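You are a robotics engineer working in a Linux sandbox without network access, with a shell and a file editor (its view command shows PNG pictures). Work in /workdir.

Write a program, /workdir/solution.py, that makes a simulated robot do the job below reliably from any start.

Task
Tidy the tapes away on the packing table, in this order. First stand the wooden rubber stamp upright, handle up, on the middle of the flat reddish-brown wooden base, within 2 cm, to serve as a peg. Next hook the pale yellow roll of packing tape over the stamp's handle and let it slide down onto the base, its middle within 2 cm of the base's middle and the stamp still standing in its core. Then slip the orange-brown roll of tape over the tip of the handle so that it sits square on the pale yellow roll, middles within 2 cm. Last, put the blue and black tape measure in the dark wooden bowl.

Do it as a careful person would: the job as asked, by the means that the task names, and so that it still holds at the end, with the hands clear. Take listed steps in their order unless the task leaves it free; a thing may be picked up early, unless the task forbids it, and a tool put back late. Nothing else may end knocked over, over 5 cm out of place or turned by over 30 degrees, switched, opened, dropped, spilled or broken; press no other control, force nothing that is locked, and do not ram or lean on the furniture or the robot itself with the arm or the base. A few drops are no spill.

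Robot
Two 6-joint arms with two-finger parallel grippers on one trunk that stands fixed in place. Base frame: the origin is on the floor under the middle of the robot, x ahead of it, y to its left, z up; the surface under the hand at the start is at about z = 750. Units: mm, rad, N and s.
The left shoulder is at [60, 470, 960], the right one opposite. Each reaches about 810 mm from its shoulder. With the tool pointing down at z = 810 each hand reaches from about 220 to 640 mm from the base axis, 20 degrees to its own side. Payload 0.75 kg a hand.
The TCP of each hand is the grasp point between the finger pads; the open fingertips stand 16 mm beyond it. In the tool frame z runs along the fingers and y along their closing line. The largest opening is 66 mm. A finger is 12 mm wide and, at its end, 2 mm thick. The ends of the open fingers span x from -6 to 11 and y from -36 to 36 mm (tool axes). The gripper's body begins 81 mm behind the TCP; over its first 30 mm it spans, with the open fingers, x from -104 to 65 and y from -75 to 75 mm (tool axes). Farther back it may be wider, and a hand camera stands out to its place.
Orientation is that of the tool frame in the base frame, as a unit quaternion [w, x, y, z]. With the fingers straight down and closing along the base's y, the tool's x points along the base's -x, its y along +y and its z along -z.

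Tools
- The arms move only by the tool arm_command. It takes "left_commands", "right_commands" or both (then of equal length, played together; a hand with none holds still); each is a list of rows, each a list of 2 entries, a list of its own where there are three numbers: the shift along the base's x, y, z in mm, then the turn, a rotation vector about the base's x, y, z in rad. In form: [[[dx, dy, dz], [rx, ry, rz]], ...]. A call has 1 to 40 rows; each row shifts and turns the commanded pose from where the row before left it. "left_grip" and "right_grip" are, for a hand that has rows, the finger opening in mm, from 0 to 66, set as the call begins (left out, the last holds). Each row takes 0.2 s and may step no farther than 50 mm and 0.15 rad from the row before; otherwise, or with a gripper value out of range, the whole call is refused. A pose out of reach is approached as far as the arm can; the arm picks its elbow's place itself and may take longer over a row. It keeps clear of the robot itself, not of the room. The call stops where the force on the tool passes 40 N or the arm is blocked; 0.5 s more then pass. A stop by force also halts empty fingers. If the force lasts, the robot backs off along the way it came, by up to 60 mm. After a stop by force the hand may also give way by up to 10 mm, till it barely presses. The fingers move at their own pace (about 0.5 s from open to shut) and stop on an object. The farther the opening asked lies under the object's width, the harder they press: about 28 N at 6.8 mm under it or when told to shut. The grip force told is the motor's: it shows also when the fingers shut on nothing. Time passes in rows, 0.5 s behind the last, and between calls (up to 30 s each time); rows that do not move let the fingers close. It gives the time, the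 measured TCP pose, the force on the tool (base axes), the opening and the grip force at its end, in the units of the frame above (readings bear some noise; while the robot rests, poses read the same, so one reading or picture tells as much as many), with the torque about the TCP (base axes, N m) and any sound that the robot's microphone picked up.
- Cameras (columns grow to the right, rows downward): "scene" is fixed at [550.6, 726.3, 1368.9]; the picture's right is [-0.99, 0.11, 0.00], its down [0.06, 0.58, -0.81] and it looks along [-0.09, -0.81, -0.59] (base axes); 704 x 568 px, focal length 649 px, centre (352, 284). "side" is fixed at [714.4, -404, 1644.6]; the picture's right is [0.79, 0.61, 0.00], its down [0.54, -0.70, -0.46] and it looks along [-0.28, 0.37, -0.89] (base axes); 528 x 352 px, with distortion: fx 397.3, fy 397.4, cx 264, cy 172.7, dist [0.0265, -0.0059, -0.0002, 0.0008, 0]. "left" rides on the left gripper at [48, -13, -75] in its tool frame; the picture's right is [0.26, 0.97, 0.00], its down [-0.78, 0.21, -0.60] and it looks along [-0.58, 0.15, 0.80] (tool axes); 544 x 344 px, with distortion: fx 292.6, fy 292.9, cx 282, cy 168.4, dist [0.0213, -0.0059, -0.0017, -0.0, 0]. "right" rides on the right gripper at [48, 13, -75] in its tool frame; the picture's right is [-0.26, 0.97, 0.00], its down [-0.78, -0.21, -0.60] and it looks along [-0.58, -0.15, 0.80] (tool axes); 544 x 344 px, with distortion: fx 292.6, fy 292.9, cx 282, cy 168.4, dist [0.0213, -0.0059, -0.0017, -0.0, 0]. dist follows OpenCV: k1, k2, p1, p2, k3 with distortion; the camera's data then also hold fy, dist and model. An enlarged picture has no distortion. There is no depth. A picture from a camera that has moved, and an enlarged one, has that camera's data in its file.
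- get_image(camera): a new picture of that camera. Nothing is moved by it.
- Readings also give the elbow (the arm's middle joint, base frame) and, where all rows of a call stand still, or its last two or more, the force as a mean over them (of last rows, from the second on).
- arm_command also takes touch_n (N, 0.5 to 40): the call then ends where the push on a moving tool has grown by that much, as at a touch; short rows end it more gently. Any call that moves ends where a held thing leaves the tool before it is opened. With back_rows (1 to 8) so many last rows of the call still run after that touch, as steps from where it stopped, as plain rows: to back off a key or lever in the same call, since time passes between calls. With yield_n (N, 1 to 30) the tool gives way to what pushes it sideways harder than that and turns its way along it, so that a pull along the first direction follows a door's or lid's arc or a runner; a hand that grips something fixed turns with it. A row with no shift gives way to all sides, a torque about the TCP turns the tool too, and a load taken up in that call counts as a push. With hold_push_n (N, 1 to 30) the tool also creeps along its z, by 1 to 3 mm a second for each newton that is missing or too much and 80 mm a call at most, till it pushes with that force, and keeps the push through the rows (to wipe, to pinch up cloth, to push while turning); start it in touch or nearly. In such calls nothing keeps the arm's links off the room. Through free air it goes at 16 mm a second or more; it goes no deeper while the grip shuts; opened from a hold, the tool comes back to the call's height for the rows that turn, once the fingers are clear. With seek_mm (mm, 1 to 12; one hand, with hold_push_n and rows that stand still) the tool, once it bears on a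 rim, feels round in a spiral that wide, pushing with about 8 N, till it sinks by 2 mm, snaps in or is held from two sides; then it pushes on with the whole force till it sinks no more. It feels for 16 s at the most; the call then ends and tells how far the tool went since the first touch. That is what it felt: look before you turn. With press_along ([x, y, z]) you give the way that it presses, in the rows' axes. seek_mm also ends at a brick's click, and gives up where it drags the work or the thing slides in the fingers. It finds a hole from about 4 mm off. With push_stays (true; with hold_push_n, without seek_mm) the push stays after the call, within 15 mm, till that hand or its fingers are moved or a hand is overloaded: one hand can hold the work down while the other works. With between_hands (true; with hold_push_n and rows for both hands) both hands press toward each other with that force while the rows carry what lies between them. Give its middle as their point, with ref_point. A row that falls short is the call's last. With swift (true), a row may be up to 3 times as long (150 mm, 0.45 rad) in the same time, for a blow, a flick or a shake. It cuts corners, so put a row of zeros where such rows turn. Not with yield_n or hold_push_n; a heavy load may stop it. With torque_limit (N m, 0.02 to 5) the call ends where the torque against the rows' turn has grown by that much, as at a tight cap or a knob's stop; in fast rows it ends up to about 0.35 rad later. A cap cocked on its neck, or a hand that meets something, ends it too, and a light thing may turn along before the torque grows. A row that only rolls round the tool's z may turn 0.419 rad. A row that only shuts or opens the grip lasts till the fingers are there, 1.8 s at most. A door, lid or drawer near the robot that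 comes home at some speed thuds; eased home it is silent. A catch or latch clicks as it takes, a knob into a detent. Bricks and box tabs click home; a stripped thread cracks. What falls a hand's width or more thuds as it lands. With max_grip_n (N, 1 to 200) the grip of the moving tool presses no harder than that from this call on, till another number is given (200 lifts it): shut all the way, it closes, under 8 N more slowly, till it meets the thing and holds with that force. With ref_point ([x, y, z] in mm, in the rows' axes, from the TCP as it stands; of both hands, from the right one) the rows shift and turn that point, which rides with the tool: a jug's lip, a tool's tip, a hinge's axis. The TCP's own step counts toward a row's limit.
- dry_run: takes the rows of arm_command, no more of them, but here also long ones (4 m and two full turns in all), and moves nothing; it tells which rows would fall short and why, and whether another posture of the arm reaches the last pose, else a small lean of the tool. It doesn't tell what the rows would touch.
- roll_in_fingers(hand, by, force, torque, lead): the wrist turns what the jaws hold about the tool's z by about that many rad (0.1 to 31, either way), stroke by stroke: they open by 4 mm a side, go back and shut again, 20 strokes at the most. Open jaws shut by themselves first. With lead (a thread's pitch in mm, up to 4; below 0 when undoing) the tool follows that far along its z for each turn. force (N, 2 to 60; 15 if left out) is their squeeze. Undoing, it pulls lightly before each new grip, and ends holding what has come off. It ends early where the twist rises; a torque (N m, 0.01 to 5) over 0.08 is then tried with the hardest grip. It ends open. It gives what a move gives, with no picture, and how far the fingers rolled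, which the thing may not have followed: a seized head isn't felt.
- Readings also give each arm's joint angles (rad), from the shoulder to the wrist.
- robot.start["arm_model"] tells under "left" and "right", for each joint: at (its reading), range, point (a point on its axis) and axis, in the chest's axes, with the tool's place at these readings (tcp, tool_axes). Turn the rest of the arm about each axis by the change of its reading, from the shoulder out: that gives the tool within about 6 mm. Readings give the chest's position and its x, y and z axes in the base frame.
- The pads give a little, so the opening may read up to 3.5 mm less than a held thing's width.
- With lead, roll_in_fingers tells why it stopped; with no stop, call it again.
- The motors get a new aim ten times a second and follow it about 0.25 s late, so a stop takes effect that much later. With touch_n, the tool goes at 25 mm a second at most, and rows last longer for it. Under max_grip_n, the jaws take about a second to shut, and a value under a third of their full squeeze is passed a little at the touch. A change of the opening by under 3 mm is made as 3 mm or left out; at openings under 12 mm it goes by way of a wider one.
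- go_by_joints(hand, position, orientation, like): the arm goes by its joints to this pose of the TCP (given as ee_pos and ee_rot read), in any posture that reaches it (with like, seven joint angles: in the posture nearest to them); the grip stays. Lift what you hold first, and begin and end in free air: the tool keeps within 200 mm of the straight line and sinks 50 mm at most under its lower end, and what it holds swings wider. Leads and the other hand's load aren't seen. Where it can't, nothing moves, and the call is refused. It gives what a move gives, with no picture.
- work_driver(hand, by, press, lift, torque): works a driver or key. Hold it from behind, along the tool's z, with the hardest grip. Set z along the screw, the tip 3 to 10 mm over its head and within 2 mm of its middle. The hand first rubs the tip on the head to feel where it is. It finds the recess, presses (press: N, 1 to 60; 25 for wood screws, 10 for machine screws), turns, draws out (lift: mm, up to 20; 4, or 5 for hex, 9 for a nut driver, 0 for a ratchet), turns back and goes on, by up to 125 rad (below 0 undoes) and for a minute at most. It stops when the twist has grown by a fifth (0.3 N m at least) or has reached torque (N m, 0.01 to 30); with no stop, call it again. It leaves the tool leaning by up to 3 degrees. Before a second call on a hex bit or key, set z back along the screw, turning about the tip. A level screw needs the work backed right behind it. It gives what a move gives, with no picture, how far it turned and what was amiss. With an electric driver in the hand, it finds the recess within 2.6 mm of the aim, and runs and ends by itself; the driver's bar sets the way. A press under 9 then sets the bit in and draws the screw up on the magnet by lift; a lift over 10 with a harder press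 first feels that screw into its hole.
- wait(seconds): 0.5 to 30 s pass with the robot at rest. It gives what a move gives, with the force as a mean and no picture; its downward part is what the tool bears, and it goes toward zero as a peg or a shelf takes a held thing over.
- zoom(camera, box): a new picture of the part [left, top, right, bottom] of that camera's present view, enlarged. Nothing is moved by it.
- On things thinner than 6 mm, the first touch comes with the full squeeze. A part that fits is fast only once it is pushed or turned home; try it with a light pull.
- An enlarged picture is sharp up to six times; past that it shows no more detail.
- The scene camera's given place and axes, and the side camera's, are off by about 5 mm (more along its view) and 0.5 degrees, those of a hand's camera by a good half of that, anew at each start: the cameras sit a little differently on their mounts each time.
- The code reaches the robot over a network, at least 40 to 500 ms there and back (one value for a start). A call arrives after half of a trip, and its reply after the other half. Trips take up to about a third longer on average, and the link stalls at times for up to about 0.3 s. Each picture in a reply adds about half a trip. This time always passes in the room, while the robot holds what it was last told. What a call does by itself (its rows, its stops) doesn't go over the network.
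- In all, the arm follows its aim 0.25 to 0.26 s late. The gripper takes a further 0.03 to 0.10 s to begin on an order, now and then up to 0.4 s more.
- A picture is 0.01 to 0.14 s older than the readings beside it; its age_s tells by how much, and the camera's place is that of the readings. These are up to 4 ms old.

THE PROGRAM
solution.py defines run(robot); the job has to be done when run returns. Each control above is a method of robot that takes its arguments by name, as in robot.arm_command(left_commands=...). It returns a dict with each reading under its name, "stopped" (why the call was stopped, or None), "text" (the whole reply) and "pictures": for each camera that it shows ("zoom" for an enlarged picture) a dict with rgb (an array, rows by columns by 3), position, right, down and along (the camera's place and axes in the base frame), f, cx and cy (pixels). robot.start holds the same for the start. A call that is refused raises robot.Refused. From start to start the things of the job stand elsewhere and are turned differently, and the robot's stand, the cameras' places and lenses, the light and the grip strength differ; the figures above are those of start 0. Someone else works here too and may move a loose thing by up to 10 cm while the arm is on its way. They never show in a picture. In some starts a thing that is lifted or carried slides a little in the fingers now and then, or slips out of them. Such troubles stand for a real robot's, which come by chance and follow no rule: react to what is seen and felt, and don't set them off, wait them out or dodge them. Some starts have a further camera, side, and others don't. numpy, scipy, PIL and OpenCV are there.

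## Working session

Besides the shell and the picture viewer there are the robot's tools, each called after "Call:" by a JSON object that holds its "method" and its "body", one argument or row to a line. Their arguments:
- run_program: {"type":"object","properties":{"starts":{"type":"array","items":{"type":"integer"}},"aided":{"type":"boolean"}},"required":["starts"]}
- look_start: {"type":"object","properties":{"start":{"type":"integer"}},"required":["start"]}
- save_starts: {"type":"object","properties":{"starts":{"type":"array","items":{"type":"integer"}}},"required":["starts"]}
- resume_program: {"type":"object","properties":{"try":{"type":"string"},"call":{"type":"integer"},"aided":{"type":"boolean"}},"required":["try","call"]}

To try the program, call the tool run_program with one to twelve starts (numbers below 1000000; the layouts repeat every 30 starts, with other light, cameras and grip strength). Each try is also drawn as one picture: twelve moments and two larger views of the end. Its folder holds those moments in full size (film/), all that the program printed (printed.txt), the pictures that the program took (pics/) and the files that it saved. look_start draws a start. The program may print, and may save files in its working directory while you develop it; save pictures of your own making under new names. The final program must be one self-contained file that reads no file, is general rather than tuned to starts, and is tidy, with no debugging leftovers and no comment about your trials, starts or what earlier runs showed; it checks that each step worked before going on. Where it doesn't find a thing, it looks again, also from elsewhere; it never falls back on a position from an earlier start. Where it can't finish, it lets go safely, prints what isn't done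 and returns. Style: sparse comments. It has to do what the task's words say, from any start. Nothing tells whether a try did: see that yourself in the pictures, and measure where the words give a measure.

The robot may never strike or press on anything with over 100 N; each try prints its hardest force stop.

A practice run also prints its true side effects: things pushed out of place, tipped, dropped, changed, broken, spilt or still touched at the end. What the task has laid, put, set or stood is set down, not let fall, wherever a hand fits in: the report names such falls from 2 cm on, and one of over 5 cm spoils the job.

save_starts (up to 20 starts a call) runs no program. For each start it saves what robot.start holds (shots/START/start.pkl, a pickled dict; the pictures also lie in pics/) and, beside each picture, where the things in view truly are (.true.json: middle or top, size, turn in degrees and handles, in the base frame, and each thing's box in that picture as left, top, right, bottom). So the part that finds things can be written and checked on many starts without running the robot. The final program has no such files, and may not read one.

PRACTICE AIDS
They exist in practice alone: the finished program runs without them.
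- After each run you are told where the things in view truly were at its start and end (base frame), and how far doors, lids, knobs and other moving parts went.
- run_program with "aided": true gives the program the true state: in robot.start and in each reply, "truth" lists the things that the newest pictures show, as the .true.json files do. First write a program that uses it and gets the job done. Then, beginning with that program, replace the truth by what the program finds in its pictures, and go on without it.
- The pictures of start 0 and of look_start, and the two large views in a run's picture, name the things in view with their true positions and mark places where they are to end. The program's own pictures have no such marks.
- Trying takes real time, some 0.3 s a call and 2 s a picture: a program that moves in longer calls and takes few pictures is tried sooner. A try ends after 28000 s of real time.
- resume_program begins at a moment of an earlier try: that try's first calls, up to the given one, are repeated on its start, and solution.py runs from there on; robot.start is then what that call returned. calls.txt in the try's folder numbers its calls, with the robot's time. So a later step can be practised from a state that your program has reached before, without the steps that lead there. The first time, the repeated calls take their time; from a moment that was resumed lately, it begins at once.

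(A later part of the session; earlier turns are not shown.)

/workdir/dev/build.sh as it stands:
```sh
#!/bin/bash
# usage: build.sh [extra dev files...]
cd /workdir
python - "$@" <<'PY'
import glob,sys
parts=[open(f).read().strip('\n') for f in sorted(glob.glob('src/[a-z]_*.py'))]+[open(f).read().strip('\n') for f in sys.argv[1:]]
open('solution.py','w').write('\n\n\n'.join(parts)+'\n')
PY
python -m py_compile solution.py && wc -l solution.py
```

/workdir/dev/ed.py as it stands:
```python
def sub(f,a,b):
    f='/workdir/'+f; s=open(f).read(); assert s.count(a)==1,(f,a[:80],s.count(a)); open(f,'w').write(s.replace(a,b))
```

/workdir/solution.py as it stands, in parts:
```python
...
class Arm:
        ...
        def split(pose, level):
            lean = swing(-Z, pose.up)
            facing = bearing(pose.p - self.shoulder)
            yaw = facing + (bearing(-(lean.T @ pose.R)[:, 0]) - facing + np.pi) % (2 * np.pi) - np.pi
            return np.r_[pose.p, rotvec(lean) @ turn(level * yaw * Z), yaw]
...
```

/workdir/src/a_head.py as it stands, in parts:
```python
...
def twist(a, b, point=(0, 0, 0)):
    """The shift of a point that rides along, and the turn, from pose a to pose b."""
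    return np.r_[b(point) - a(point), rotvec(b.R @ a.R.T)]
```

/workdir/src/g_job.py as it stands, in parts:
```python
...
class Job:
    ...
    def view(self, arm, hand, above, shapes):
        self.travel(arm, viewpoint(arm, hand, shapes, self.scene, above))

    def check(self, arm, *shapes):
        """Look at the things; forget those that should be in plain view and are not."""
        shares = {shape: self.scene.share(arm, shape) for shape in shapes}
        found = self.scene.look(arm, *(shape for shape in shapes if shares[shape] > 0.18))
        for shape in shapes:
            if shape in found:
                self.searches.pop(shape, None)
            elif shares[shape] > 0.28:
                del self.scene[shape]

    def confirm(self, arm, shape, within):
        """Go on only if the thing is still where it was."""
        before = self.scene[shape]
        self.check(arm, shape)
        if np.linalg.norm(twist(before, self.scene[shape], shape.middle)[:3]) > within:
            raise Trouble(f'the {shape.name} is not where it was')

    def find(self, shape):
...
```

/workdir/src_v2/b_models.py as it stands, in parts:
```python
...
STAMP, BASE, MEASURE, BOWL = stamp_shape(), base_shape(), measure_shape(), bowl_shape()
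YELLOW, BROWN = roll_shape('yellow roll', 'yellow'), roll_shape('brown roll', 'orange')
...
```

```bash
cd /workdir; python - <<'E'
import sys; sys.path.insert(0,'dev')
from ed import sub
sub('src/g_job.py','''        """Look at the things; forget those that should be in plain view and are not."""
        shares = {shape: self.scene.share(arm, shape) for shape in shapes}
        found = self.scene.look(arm, *(shape for shape in shapes if shares[shape] > 0.18))
''','''        """Look for the things and tell whether any was missed; forget those that should have been in plain view."""
        shares = {shape: self.scene.share(arm, shape) for shape in shapes}
        sought = [shape for shape in shapes if shares[shape] > 0.18]
        found = self.scene.look(arm, *sought)
''')
sub('src/g_job.py','''                del self.scene[shape]

    def confirm(self, arm, shape, within):
        """Go on only if the thing is still where it was."""
        before = self.scene[shape]
        self.check(arm, shape)
        if np.linalg.norm(twist(before, self.scene[shape], shape.middle)[:3]) > within:
''','''                del self.scene[shape]
        return any(shape not in found for shape in sought)

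    def confirm(self, arm, shape, within):
        """Go on only if the thing is still where it was. One that is mostly hidden gets two more looks."""
        before = self.scene[shape]
        doubtful = self.check(arm, shape) and not arm.load and self.setbacks < 2
        if doubtful or np.linalg.norm(twist(before, self.scene[shape], shape.middle)[:3]) > within:
''')
E
cat > dev/x_miss.py <<'E'
_check=Job.check; _count={}
def _missing_check(job,arm,*shapes):
    s=shapes[0]; _count[s]=_count.get(s,0)+1
    if not arm.load and s in (YELLOW,MEASURE) and _count[s] in ((2,) if s is YELLOW else (2,4,6)):
        look,share=job.scene.look,job.scene.share
        job.scene.look=lambda *a: {}; job.scene.share=lambda *a: 0.25
        try: return _check(job,arm,*shapes)
        finally: del job.scene.look, job.scene.share
    return _check(job,arm,*shapes)
Job.check=_missing_check
E
dev/build.sh dev/x_debug.py dev/x_miss.py; awk 'length>120' src/*.py
```

```text
1567 solution.py
```

Call:
{"method": "run_program", "body": {
  "starts": [647],
  "aided": true
}}

```text
start 647: the program ran to its end; ended at 304 s after 154 calls; force stops 0; side effects: none; picture: runs/033_start647/film.png
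truly, at the start (base frame, mm): rubber stamp middle [462.0, -245.0, 789.0], turned 90.0 degrees; sanded display base middle [422.0, 3.0, 760.0], turned -103.0 degrees; packing tape roll middle [347.0, -176.0, 774.0], turned -103.0 degrees; brown parcel tape roll middle [433.0, 134.0, 774.0], turned 103.0 degrees; tape measure middle [419.0, 372.0, 783.0], turned -14.0 degrees; wood bowl top [554.0, 316.0, 757.0], turned 10.0 degrees; dark red pen middle [577.0, 63.0, 757.0], turned 78.0 degrees; carving wrapped in paper middle [624.0, -364.0, 766.0], turned 174.0 degrees; dark wooden bowl middle [554.0, 316.0, 778.0], turned 10.0 degrees; white wrapping sheet middle [697.0, -119.0, 751.0], its own corners [[767.0, -359.0, 751.0], [886.0, 44.0, 751.0], [627.0, 121.0, 752.0], [508.0, -282.0, 750.0]], 100% lying open; white wrapping sheet middle [706.0, -128.0, 751.0], its own corners [[786.0, -364.0, 751.0], [888.0, 43.0, 751.0], [626.0, 108.0, 751.0], [524.0, -299.0, 750.0]], 100% lying open; white wrapping sheet middle [715.0, -122.0, 750.0], its own corners [[805.0, -355.0, 750.0], [889.0, 57.0, 750.0], [625.0, 111.0, 750.0], [541.0, -301.0, 750.0]], 100% lying open; white wrapping sheet middle [722.0, -128.0, 750.0], its own corners [[822.0, -357.0, 750.0], [888.0, 58.0, 750.0], [622.0, 101.0, 750.0], [556.0, -314.0, 750.0]], 100% lying open
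truly, at the end (base frame, mm): rubber stamp middle [423.0, 3.0, 809.0], turned 44.0 degrees; sanded display base middle [422.0, 3.0, 760.0], turned -103.0 degrees; packing tape roll middle [424.0, 4.0, 794.0], turned 167.0 degrees; brown parcel tape roll middle [423.0, 3.0, 842.0], turned 153.0 degrees; tape measure middle [554.0, 316.0, 802.0], turned -133.0 degrees; wood bowl top [554.0, 316.0, 757.0], turned 10.0 degrees; dark wooden bowl middle [554.0, 316.0, 778.0], turned 10.0 degrees; pale pink wrapping sheet middle [632.0, -480.0, 755.0], its own corners [[753.0, -549.0, 751.0], [743.0, -393.0, 763.0], [512.0, -411.0, 758.0], [522.0, -565.0, 756.0]], 100% lying open
Trying again: the yellow roll is not where it was.
Trying again: the brown roll has slid to the fingertips.
Trying again: the tape measure is not where it was.
Trying again: the tape measure is not where it was.
All done.
```

```bash
cd /workdir; dev/build.sh; awk 'length>120' solution.py; grep -nE "pickle|open\(|truth|aided|_SPY" solution.py; cp solution.py dev/solution_v034.py
```

```text
1467 solution.py
```

Call:
{"method": "run_program", "body": {
  "starts": [2034,2035,2036,2037,2038,2039,2040,2042,2046,2047,2057,2062]
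}}

```text
start 2034: the program ran to its end; ended at 293 s after 128 calls; force stops 0; side effects: none; picture: runs/034_start2034/film.png
truly, at the start (base frame, mm): rubber stamp middle [381.0, -255.0, 789.0], turned 90.0 degrees; sanded display base middle [466.0, -19.0, 760.0], turned 43.0 degrees; packing tape roll middle [489.0, -189.0, 774.0], turned 148.0 degrees; brown parcel tape roll middle [349.0, 150.0, 774.0], turned 20.0 degrees; tape measure middle [360.0, 411.0, 783.0], turned -102.0 degrees; wood bowl top [676.0, 157.0, 757.0], turned -69.0 degrees; dark red pen middle [627.0, 13.0, 757.0], turned 78.0 degrees
truly, at the end (base frame, mm): rubber stamp middle [464.0, -18.0, 809.0], turned 179.0 degrees; sanded display base middle [466.0, -19.0, 760.0], turned 43.0 degrees; packing tape roll middle [467.0, -18.0, 794.0], turned 144.0 degrees; brown parcel tape roll middle [467.0, -17.0, 842.0], turned 140.0 degrees; tape measure middle [678.0, 159.0, 801.0], turned -12.0 degrees; wood bowl top [677.0, 158.0, 757.0], turned -67.0 degrees
All done.

start 2035: the program ran to its end; ended at 249 s after 123 calls; force stops 0; side effects: none; picture: runs/034_start2035/film.png
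truly, at the start (base frame, mm): rubber stamp middle [360.0, -461.0, 789.0], turned 90.0 degrees; sanded display base middle [415.0, -94.0, 760.0], turned 145.0 degrees; packing tape roll middle [404.0, -259.0, 774.0], turned 31.0 degrees; brown parcel tape roll middle [404.0, 171.0, 774.0], turned -86.0 degrees; tape measure middle [301.0, 154.0, 783.0], turned -42.0 degrees; wood bowl top [570.0, 223.0, 757.0], turned 77.0 degrees; dark wooden bowl middle [570.0, 223.0, 778.0], turned 77.0 degrees; dark red pen middle [577.0, -37.0, 757.0], turned 78.0 degrees
truly, at the end (base frame, mm): rubber stamp middle [412.0, -91.0, 809.0], turned 135.0 degrees; sanded display base middle [415.0, -94.0, 760.0], turned 145.0 degrees; packing tape roll middle [414.0, -94.0, 794.0], turned -21.0 degrees; brown parcel tape roll middle [412.0, -91.0, 842.0], turned 29.0 degrees; tape measure middle [572.0, 223.0, 801.0], turned -162.0 degrees; wood bowl top [572.0, 223.0, 757.0], turned 76.0 degrees; carving wrapped in paper middle [625.0, -463.0, 766.0], turned 174.0 degrees
All done.

start 2036: the program ran to its end; ended at 273 s after 133 calls; force stops 0; side effects: none; picture: runs/034_start2036/film.png
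truly, at the start (base frame, mm): rubber stamp middle [289.0, -282.0, 789.0], turned 90.0 degrees; sanded display base middle [338.0, 28.0, 760.0], turned 103.0 degrees; packing tape roll middle [400.0, -106.0, 774.0], turned 5.0 degrees; brown parcel tape roll middle [425.0, 179.0, 774.0], turned -166.0 degrees; tape measure middle [513.0, 395.0, 783.0], turned 129.0 degrees; wood bowl top [572.0, 201.0, 757.0], turned 176.0 degrees; dark wooden bowl middle [572.0, 201.0, 778.0], turned 176.0 degrees; dark red pen middle [577.0, 63.0, 757.0], turned 78.0 degrees; white wrapping sheet middle [697.0, -119.0, 751.0], its own corners [[767.0, -358.0, 751.0], [886.0, 45.0, 751.0], [627.0, 121.0, 752.0], [508.0, -282.0, 750.0]], 100% lying open
truly, at the end (base frame, mm): rubber stamp middle [341.0, 26.0, 809.0], turned 17.0 degrees; sanded display base middle [338.0, 28.0, 760.0], turned 103.0 degrees; packing tape roll middle [343.0, 27.0, 794.0], turned -15.0 degrees; brown parcel tape roll middle [342.0, 28.0, 842.0], turned -167.0 degrees; tape measure middle [572.0, 201.0, 801.0], turned 172.0 degrees; wood bowl top [572.0, 202.0, 757.0], turned 175.0 degrees; pale pink wrapping sheet middle [632.0, -480.0, 755.0], its own corners [[753.0, -549.0, 751.0], [743.0, -392.0, 763.0], [513.0, -411.0, 758.0], [523.0, -565.0, 756.0]], 100% lying open
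Trying again: the brown roll has slid to the fingertips.
All done.

start 2037: the program ran to its end; ended at 287 s after 131 calls; force stops 0; side effects: none; picture: runs/034_start2037/film.png
truly, at the start (base frame, mm): rubber stamp middle [525.0, -193.0, 789.0], turned 90.0 degrees; sanded display base middle [425.0, -53.0, 760.0], turned -85.0 degrees; packing tape roll middle [352.0, -208.0, 774.0], turned -112.0 degrees; brown parcel tape roll middle [312.0, 114.0, 774.0], turned -126.0 degrees; tape measure middle [547.0, 362.0, 783.0], turned -16.0 degrees; wood bowl top [549.0, 163.0, 757.0], turned -121.0 degrees; dark wooden bowl middle [549.0, 163.0, 778.0], turned -121.0 degrees; dark red pen middle [627.0, 13.0, 757.0], turned 78.0 degrees
truly, at the end (base frame, mm): rubber stamp middle [423.0, -53.0, 809.0], turned 105.0 degrees; sanded display base middle [425.0, -53.0, 760.0], turned -85.0 degrees; packing tape roll middle [426.0, -52.0, 794.0], turned -173.0 degrees; brown parcel tape roll middle [424.0, -52.0, 842.0], turned -86.0 degrees; tape measure middle [550.0, 162.0, 801.0], turned -47.0 degrees; wood bowl top [550.0, 162.0, 757.0], turned -121.0 degrees
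Trying again: the yellow roll is not where it was.
All done.

start 2038: the program ran to its end; ended at 271 s after 133 calls; force stops 0; side effects: none; picture: runs/034_start2038/film.png
truly, at the start (base frame, mm): rubber stamp middle [300.0, -372.0, 789.0], turned 90.0 degrees; sanded display base middle [334.0, -104.0, 760.0], turned 88.0 degrees; packing tape roll middle [355.0, -245.0, 774.0], turned 112.0 degrees; brown parcel tape roll middle [310.0, 58.0, 774.0], turned 16.0 degrees; tape measure middle [292.0, 311.0, 783.0], turned 82.0 degrees; wood bowl top [508.0, 166.0, 757.0], turned -24.0 degrees; dark wooden bowl middle [508.0, 166.0, 778.0], turned -24.0 degrees; dark red pen middle [527.0, -37.0, 757.0], turned 78.0 degrees
truly, at the end (base frame, mm): rubber stamp middle [332.0, -105.0, 809.0], turned 122.0 degrees; sanded display base middle [334.0, -104.0, 760.0], turned 88.0 degrees; packing tape roll middle [332.0, -105.0, 794.0], turned 92.0 degrees; brown parcel tape roll middle [333.0, -104.0, 842.0], turned 56.0 degrees; tape measure middle [508.0, 167.0, 801.0], turned -101.0 degrees; wood bowl top [508.0, 167.0, 757.0], turned -23.0 degrees; carving wrapped in paper middle [574.0, -464.0, 766.0], turned 174.0 degrees; pale pink wrapping sheet middle [582.0, -580.0, 755.0], its own corners [[703.0, -649.0, 751.0], [693.0, -493.0, 763.0], [462.0, -511.0, 758.0], [472.0, -665.0, 756.0]], 100% lying open; pale pink wrapping sheet middle [604.0, -611.0, 764.0], its own corners [[669.0, -735.0, 764.0], [695.0, -507.0, 776.0], [538.0, -488.0, 781.0], [513.0, -715.0, 750.0]], 100% lying open
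Trying again: the left arm stopped in row 5 (left hand): the held thing left the tool; the commanded pose is now the measured one.
All done.

start 2039: the program ran to its end; ended at 274 s after 124 calls; force stops 0; side effects: none; picture: runs/034_start2039/film.png
truly, at the start (base frame, mm): rubber stamp middle [339.0, -426.0, 789.0], turned 90.0 degrees; sanded display base middle [412.0, -12.0, 760.0], turned -63.0 degrees; packing tape roll middle [320.0, -248.0, 774.0], turned -40.0 degrees; brown parcel tape roll middle [319.0, 221.0, 774.0], turned -145.0 degrees; tape measure middle [341.0, 400.0, 783.0], turned 65.0 degrees; wood bowl top [664.0, 170.0, 757.0], turned -167.0 degrees; dark red pen middle [577.0, 13.0, 757.0], turned 78.0 degrees; dark wooden bowl middle [664.0, 170.0, 778.0], turned -167.0 degrees
truly, at the end (base frame, mm): rubber stamp middle [411.0, -12.0, 809.0], turned -134.0 degrees; sanded display base middle [412.0, -12.0, 760.0], turned -63.0 degrees; packing tape roll middle [410.0, -9.0, 794.0], turned -117.0 degrees; brown parcel tape roll middle [411.0, -6.0, 842.0], turned -46.0 degrees; tape measure middle [664.0, 170.0, 801.0], turned 167.0 degrees; wood bowl top [664.0, 170.0, 757.0], turned -167.0 degrees
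All done.

start 2040: the program ran to its end; ended at 309 s after 135 calls; force stops 0; side effects: none; picture: runs/034_start2040/film.png
truly, at the start (base frame, mm): rubber stamp middle [542.0, -340.0, 789.0], turned 90.0 degrees; sanded display base middle [428.0, -77.0, 760.0], turned 45.0 degrees; packing tape roll middle [393.0, -251.0, 774.0], turned 14.0 degrees; brown parcel tape roll middle [408.0, 103.0, 774.0], turned -49.0 degrees; tape measure middle [402.0, 325.0, 783.0], turned 43.0 degrees; wood bowl top [689.0, 111.0, 757.0], turned -4.0 degrees; dark red pen middle [627.0, -37.0, 757.0], turned 78.0 degrees; dark wooden bowl middle [689.0, 111.0, 778.0], turned -4.0 degrees
truly, at the end (base frame, mm): rubber stamp middle [426.0, -77.0, 809.0], turned 105.0 degrees; sanded display base middle [428.0, -77.0, 760.0], turned 45.0 degrees; packing tape roll middle [427.0, -75.0, 794.0], turned -14.0 degrees; brown parcel tape roll middle [421.0, -74.0, 842.0], turned -144.0 degrees; tape measure middle [701.0, 104.0, 801.0], turned 149.0 degrees
Trying again: the yellow roll is not where it was.
All done.

start 2042: the program ran to its end; ended at 281 s after 136 calls; force stops 0; side effects: none; picture: runs/034_start2042/film.png
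truly, at the start (base frame, mm): rubber stamp middle [310.0, -276.0, 789.0], turned 90.0 degrees; sanded display base middle [332.0, 77.0, 760.0], turned -54.0 degrees; packing tape roll middle [309.0, -151.0, 774.0], turned 25.0 degrees; brown parcel tape roll middle [343.0, 331.0, 774.0], turned -22.0 degrees; tape measure middle [489.0, 472.0, 783.0], turned -15.0 degrees; wood bowl top [629.0, 259.0, 757.0], turned 30.0 degrees; dark red pen middle [577.0, 113.0, 757.0], turned 78.0 degrees; dark wooden bowl middle [629.0, 259.0, 778.0], turned 30.0 degrees; white wrapping sheet middle [697.0, -69.0, 751.0], its own corners [[767.0, -308.0, 751.0], [886.0, 95.0, 751.0], [627.0, 171.0, 752.0], [508.0, -232.0, 750.0]], 100% lying open; white wrapping sheet middle [706.0, -78.0, 751.0], its own corners [[786.0, -314.0, 751.0], [888.0, 93.0, 751.0], [626.0, 159.0, 751.0], [524.0, -249.0, 750.0]], 100% lying open; white wrapping sheet middle [715.0, -72.0, 750.0], its own corners [[806.0, -304.0, 750.0], [889.0, 107.0, 750.0], [624.0, 161.0, 750.0], [541.0, -251.0, 750.0]], 100% lying open; white wrapping sheet middle [722.0, -78.0, 750.0], its own corners [[823.0, -306.0, 750.0], [888.0, 109.0, 750.0], [621.0, 151.0, 750.0], [556.0, -264.0, 750.0]], 100% lying open; carving wrapped in paper middle [625.0, -313.0, 766.0], turned 174.0 degrees
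truly, at the end (base frame, mm): rubber stamp middle [333.0, 74.0, 809.0], turned 15.0 degrees; sanded display base middle [332.0, 77.0, 760.0], turned -54.0 degrees; packing tape roll middle [331.0, 76.0, 794.0], turned -75.0 degrees; brown parcel tape roll middle [331.0, 79.0, 842.0], turned -15.0 degrees; tape measure middle [627.0, 260.0, 801.0], turned -16.0 degrees; wood bowl top [627.0, 260.0, 757.0], turned 32.0 degrees
Trying again: the brown roll is not where it was.
All done.

start 2046: the program ran to its end; ended at 320 s after 136 calls; force stops 0; side effects: none; picture: runs/034_start2046/film.png
truly, at the start (base frame, mm): rubber stamp middle [520.0, -360.0, 789.0], turned 90.0 degrees; sanded display base middle [394.0, -91.0, 760.0], turned 146.0 degrees; packing tape roll middle [470.0, -230.0, 774.0], turned 90.0 degrees; brown parcel tape roll middle [348.0, 159.0, 774.0], turned 23.0 degrees; tape measure middle [596.0, 283.0, 783.0], turned 47.0 degrees; wood bowl top [610.0, 99.0, 757.0], turned -11.0 degrees; dark wooden bowl middle [610.0, 99.0, 778.0], turned -11.0 degrees; dark red pen middle [627.0, -37.0, 757.0], turned 78.0 degrees
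truly, at the end (base frame, mm): rubber stamp middle [392.0, -90.0, 809.0], turned 75.0 degrees; sanded display base middle [394.0, -91.0, 760.0], turned 146.0 degrees; packing tape roll middle [391.0, -88.0, 794.0], turned 48.0 degrees; brown parcel tape roll middle [388.0, -89.0, 842.0], turned 127.0 degrees; tape measure middle [615.0, 98.0, 801.0], turned -27.0 degrees; wood bowl top [615.0, 98.0, 757.0], turned -13.0 degrees
Trying again: the yellow roll is not where it was.
All done.

start 2047: the program ran to its end; ended at 278 s after 123 calls; force stops 0; side effects: none; picture: runs/034_start2047/film.png
truly, at the start (base frame, mm): rubber stamp middle [453.0, -176.0, 789.0], turned 90.0 degrees; sanded display base middle [473.0, 24.0, 760.0], turned -179.0 degrees; packing tape roll middle [361.0, -232.0, 774.0], turned 102.0 degrees; brown parcel tape roll middle [335.0, 65.0, 774.0], turned -39.0 degrees; tape measure middle [343.0, 232.0, 783.0], turned 33.0 degrees; wood bowl top [591.0, 185.0, 757.0], turned -93.0 degrees; dark wooden bowl middle [591.0, 185.0, 778.0], turned -93.0 degrees; dark red pen middle [627.0, 13.0, 757.0], turned 78.0 degrees
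truly, at the end (base frame, mm): rubber stamp middle [472.0, 20.0, 809.0], turned -15.0 degrees; sanded display base middle [473.0, 24.0, 760.0], turned -179.0 degrees; packing tape roll middle [475.0, 21.0, 794.0], turned 9.0 degrees; brown parcel tape roll middle [476.0, 22.0, 842.0], turned -110.0 degrees; tape measure middle [593.0, 186.0, 801.0], turned 169.0 degrees; wood bowl top [593.0, 185.0, 757.0], turned -93.0 degrees
All done.

start 2057: the program ran to its end; ended at 247 s after 119 calls; force stops 0; side effects: none; picture: runs/034_start2057/film.png
truly, at the start (base frame, mm): rubber stamp middle [462.0, -245.0, 789.0], turned 90.0 degrees; sanded display base middle [422.0, 3.0, 760.0], turned -103.0 degrees; packing tape roll middle [347.0, -176.0, 774.0], turned -103.0 degrees; brown parcel tape roll middle [433.0, 134.0, 774.0], turned 103.0 degrees; tape measure middle [419.0, 372.0, 783.0], turned -14.0 degrees; wood bowl top [554.0, 316.0, 757.0], turned 10.0 degrees; dark red pen middle [577.0, 63.0, 757.0], turned 78.0 degrees; dark wooden bowl middle [554.0, 316.0, 778.0], turned 10.0 degrees; white wrapping sheet middle [697.0, -119.0, 751.0], its own corners [[767.0, -359.0, 751.0], [886.0, 44.0, 751.0], [627.0, 121.0, 752.0], [508.0, -282.0, 750.0]], 100% lying open; white wrapping sheet middle [706.0, -128.0, 751.0], its own corners [[786.0, -364.0, 751.0], [888.0, 43.0, 751.0], [626.0, 108.0, 751.0], [524.0, -299.0, 750.0]], 100% lying open; carving wrapped in paper middle [624.0, -364.0, 766.0], turned 174.0 degrees
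truly, at the end (base frame, mm): rubber stamp middle [419.0, 0.0, 809.0], turned 165.0 degrees; sanded display base middle [422.0, 3.0, 760.0], turned -103.0 degrees; packing tape roll middle [418.0, 1.0, 794.0], turned 167.0 degrees; brown parcel tape roll middle [416.0, -1.0, 842.0], turned 152.0 degrees; tape measure middle [553.0, 316.0, 801.0], turned -117.0 degrees; wood bowl top [553.0, 315.0, 757.0], turned 10.0 degrees; dark wooden bowl middle [553.0, 315.0, 778.0], turned 10.0 degrees
All done.

start 2062: the program ran to its end; ended at 302 s after 124 calls; force stops 0; side effects: none; picture: runs/034_start2062/film.png
truly, at the start (base frame, mm): rubber stamp middle [483.0, -356.0, 789.0], turned 90.0 degrees; sanded display base middle [480.0, 62.0, 760.0], turned 178.0 degrees; packing tape roll middle [365.0, -196.0, 774.0], turned 115.0 degrees; brown parcel tape roll middle [333.0, 155.0, 774.0], turned 138.0 degrees; tape measure middle [447.0, 417.0, 783.0], turned -169.0 degrees; wood bowl top [591.0, 248.0, 757.0], turned -78.0 degrees; dark wooden bowl middle [591.0, 248.0, 778.0], turned -78.0 degrees; dark red pen middle [627.0, 63.0, 757.0], turned 78.0 degrees
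truly, at the end (base frame, mm): rubber stamp middle [477.0, 62.0, 809.0], turned -104.0 degrees; sanded display base middle [480.0, 62.0, 760.0], turned 178.0 degrees; packing tape roll middle [479.0, 64.0, 794.0], turned -16.0 degrees; brown parcel tape roll middle [481.0, 66.0, 842.0], turned -128.0 degrees; tape measure middle [591.0, 248.0, 801.0], turned 26.0 degrees; wood bowl top [591.0, 248.0, 757.0], turned -78.0 degrees
All done.
```

View /workdir/runs/034_start2040/film.png

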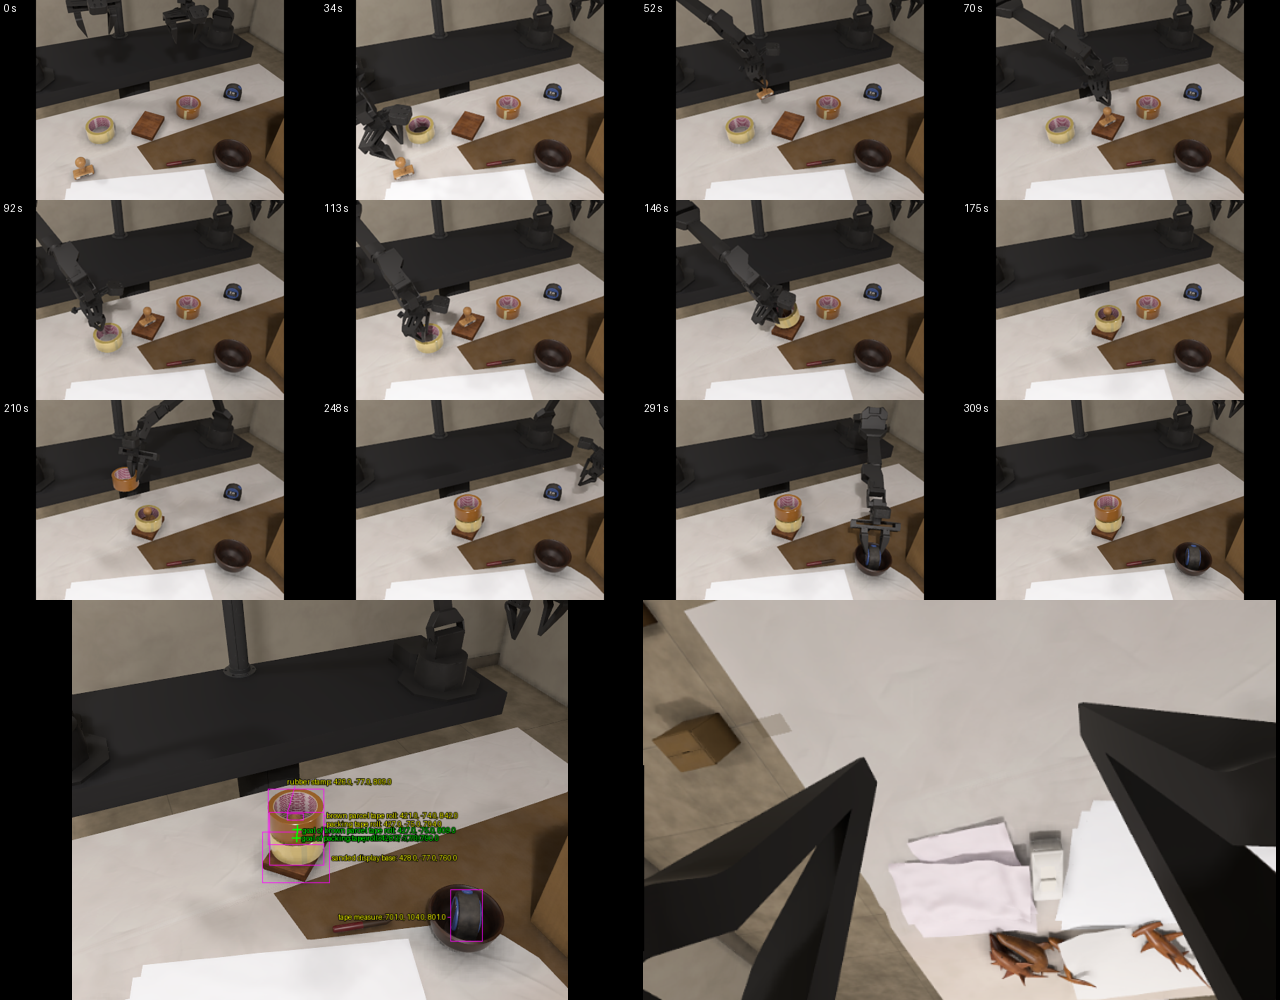

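```bash
cd /workdir/runs; python - <<'E'
import cv2,numpy as np,glob
rows=[]
for s,idx in ((2037,(0,3,4,5)),(2040,(0,3,4,5)),(2042,(0,6,7,8)),(2046,(0,3,4,5))):
    F=sorted(glob.glob('034_start%d/film/*.png'%s)); r=[]
    for i in idx:
        im=cv2.imread(F[i]); im=cv2.resize(im,(360,290)); cv2.putText(im,'%d %s'%(s,F[i].split('_')[-1][:-4]),(4,20),0,.6,(0,255,255),2); r.append(im)
    rows.append(np.hstack(r))
cv2.imwrite('/workdir/dev/a.png',np.vstack(rows))
E
cmp /workdir/solution.py /workdir/runs/034_start2040/solution.py && echo same
```

```text
same
```

View /workdir/dev/a.png

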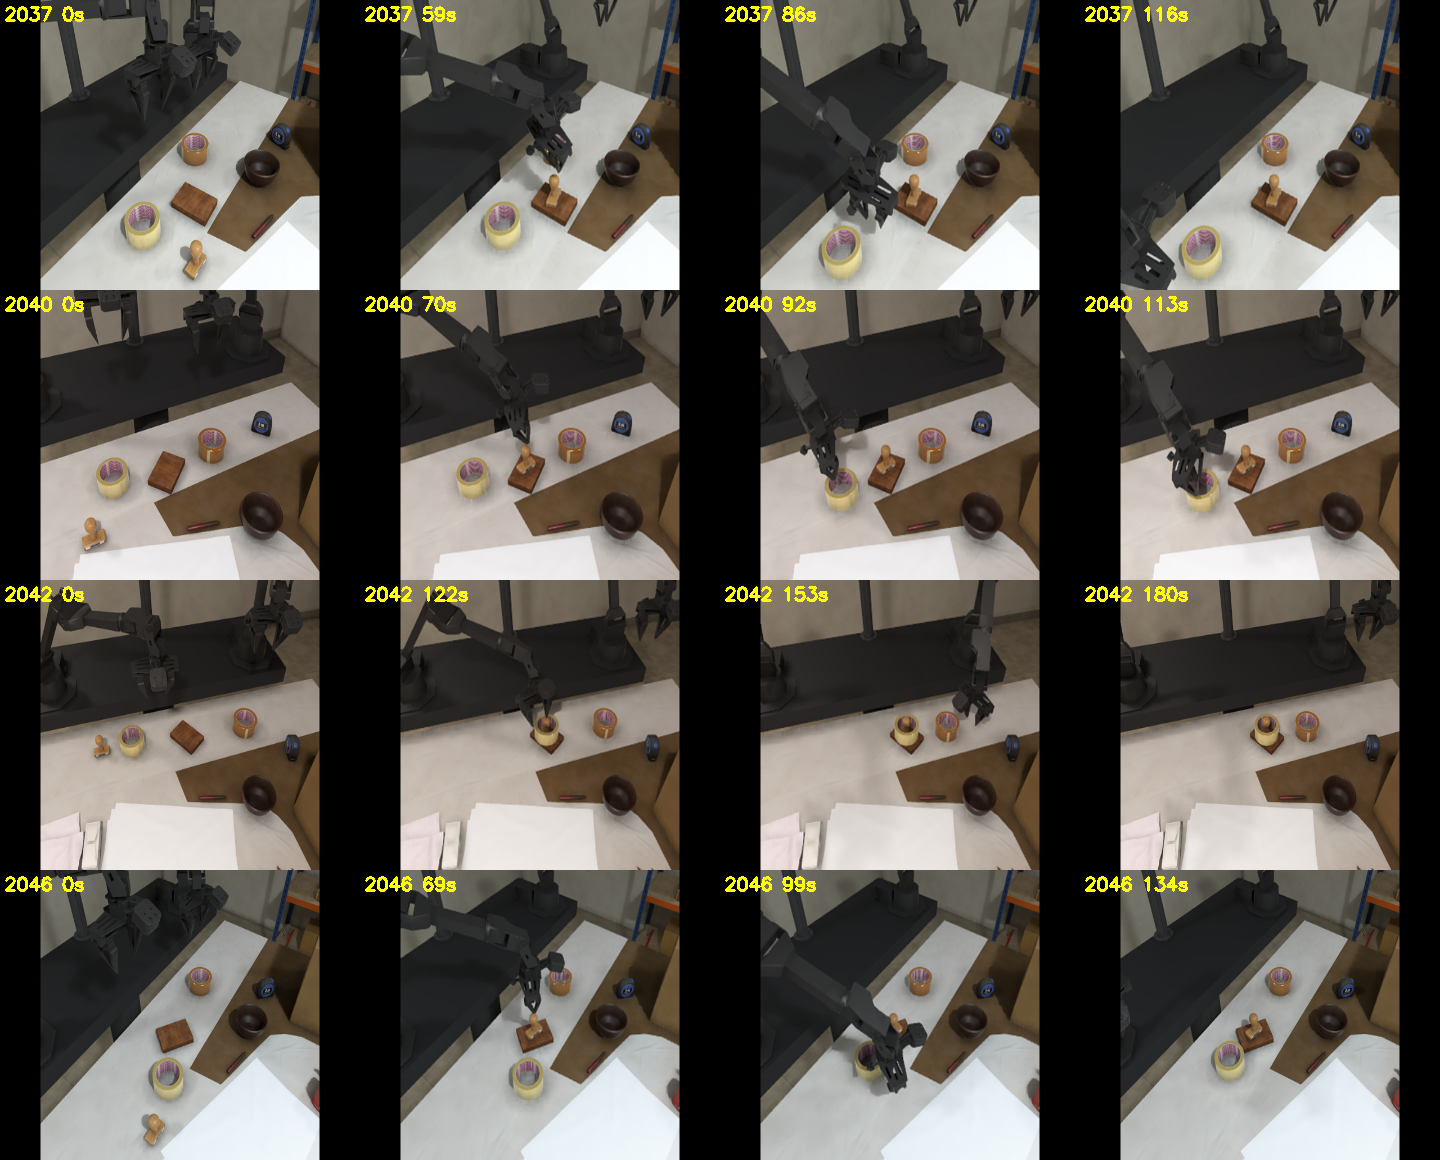

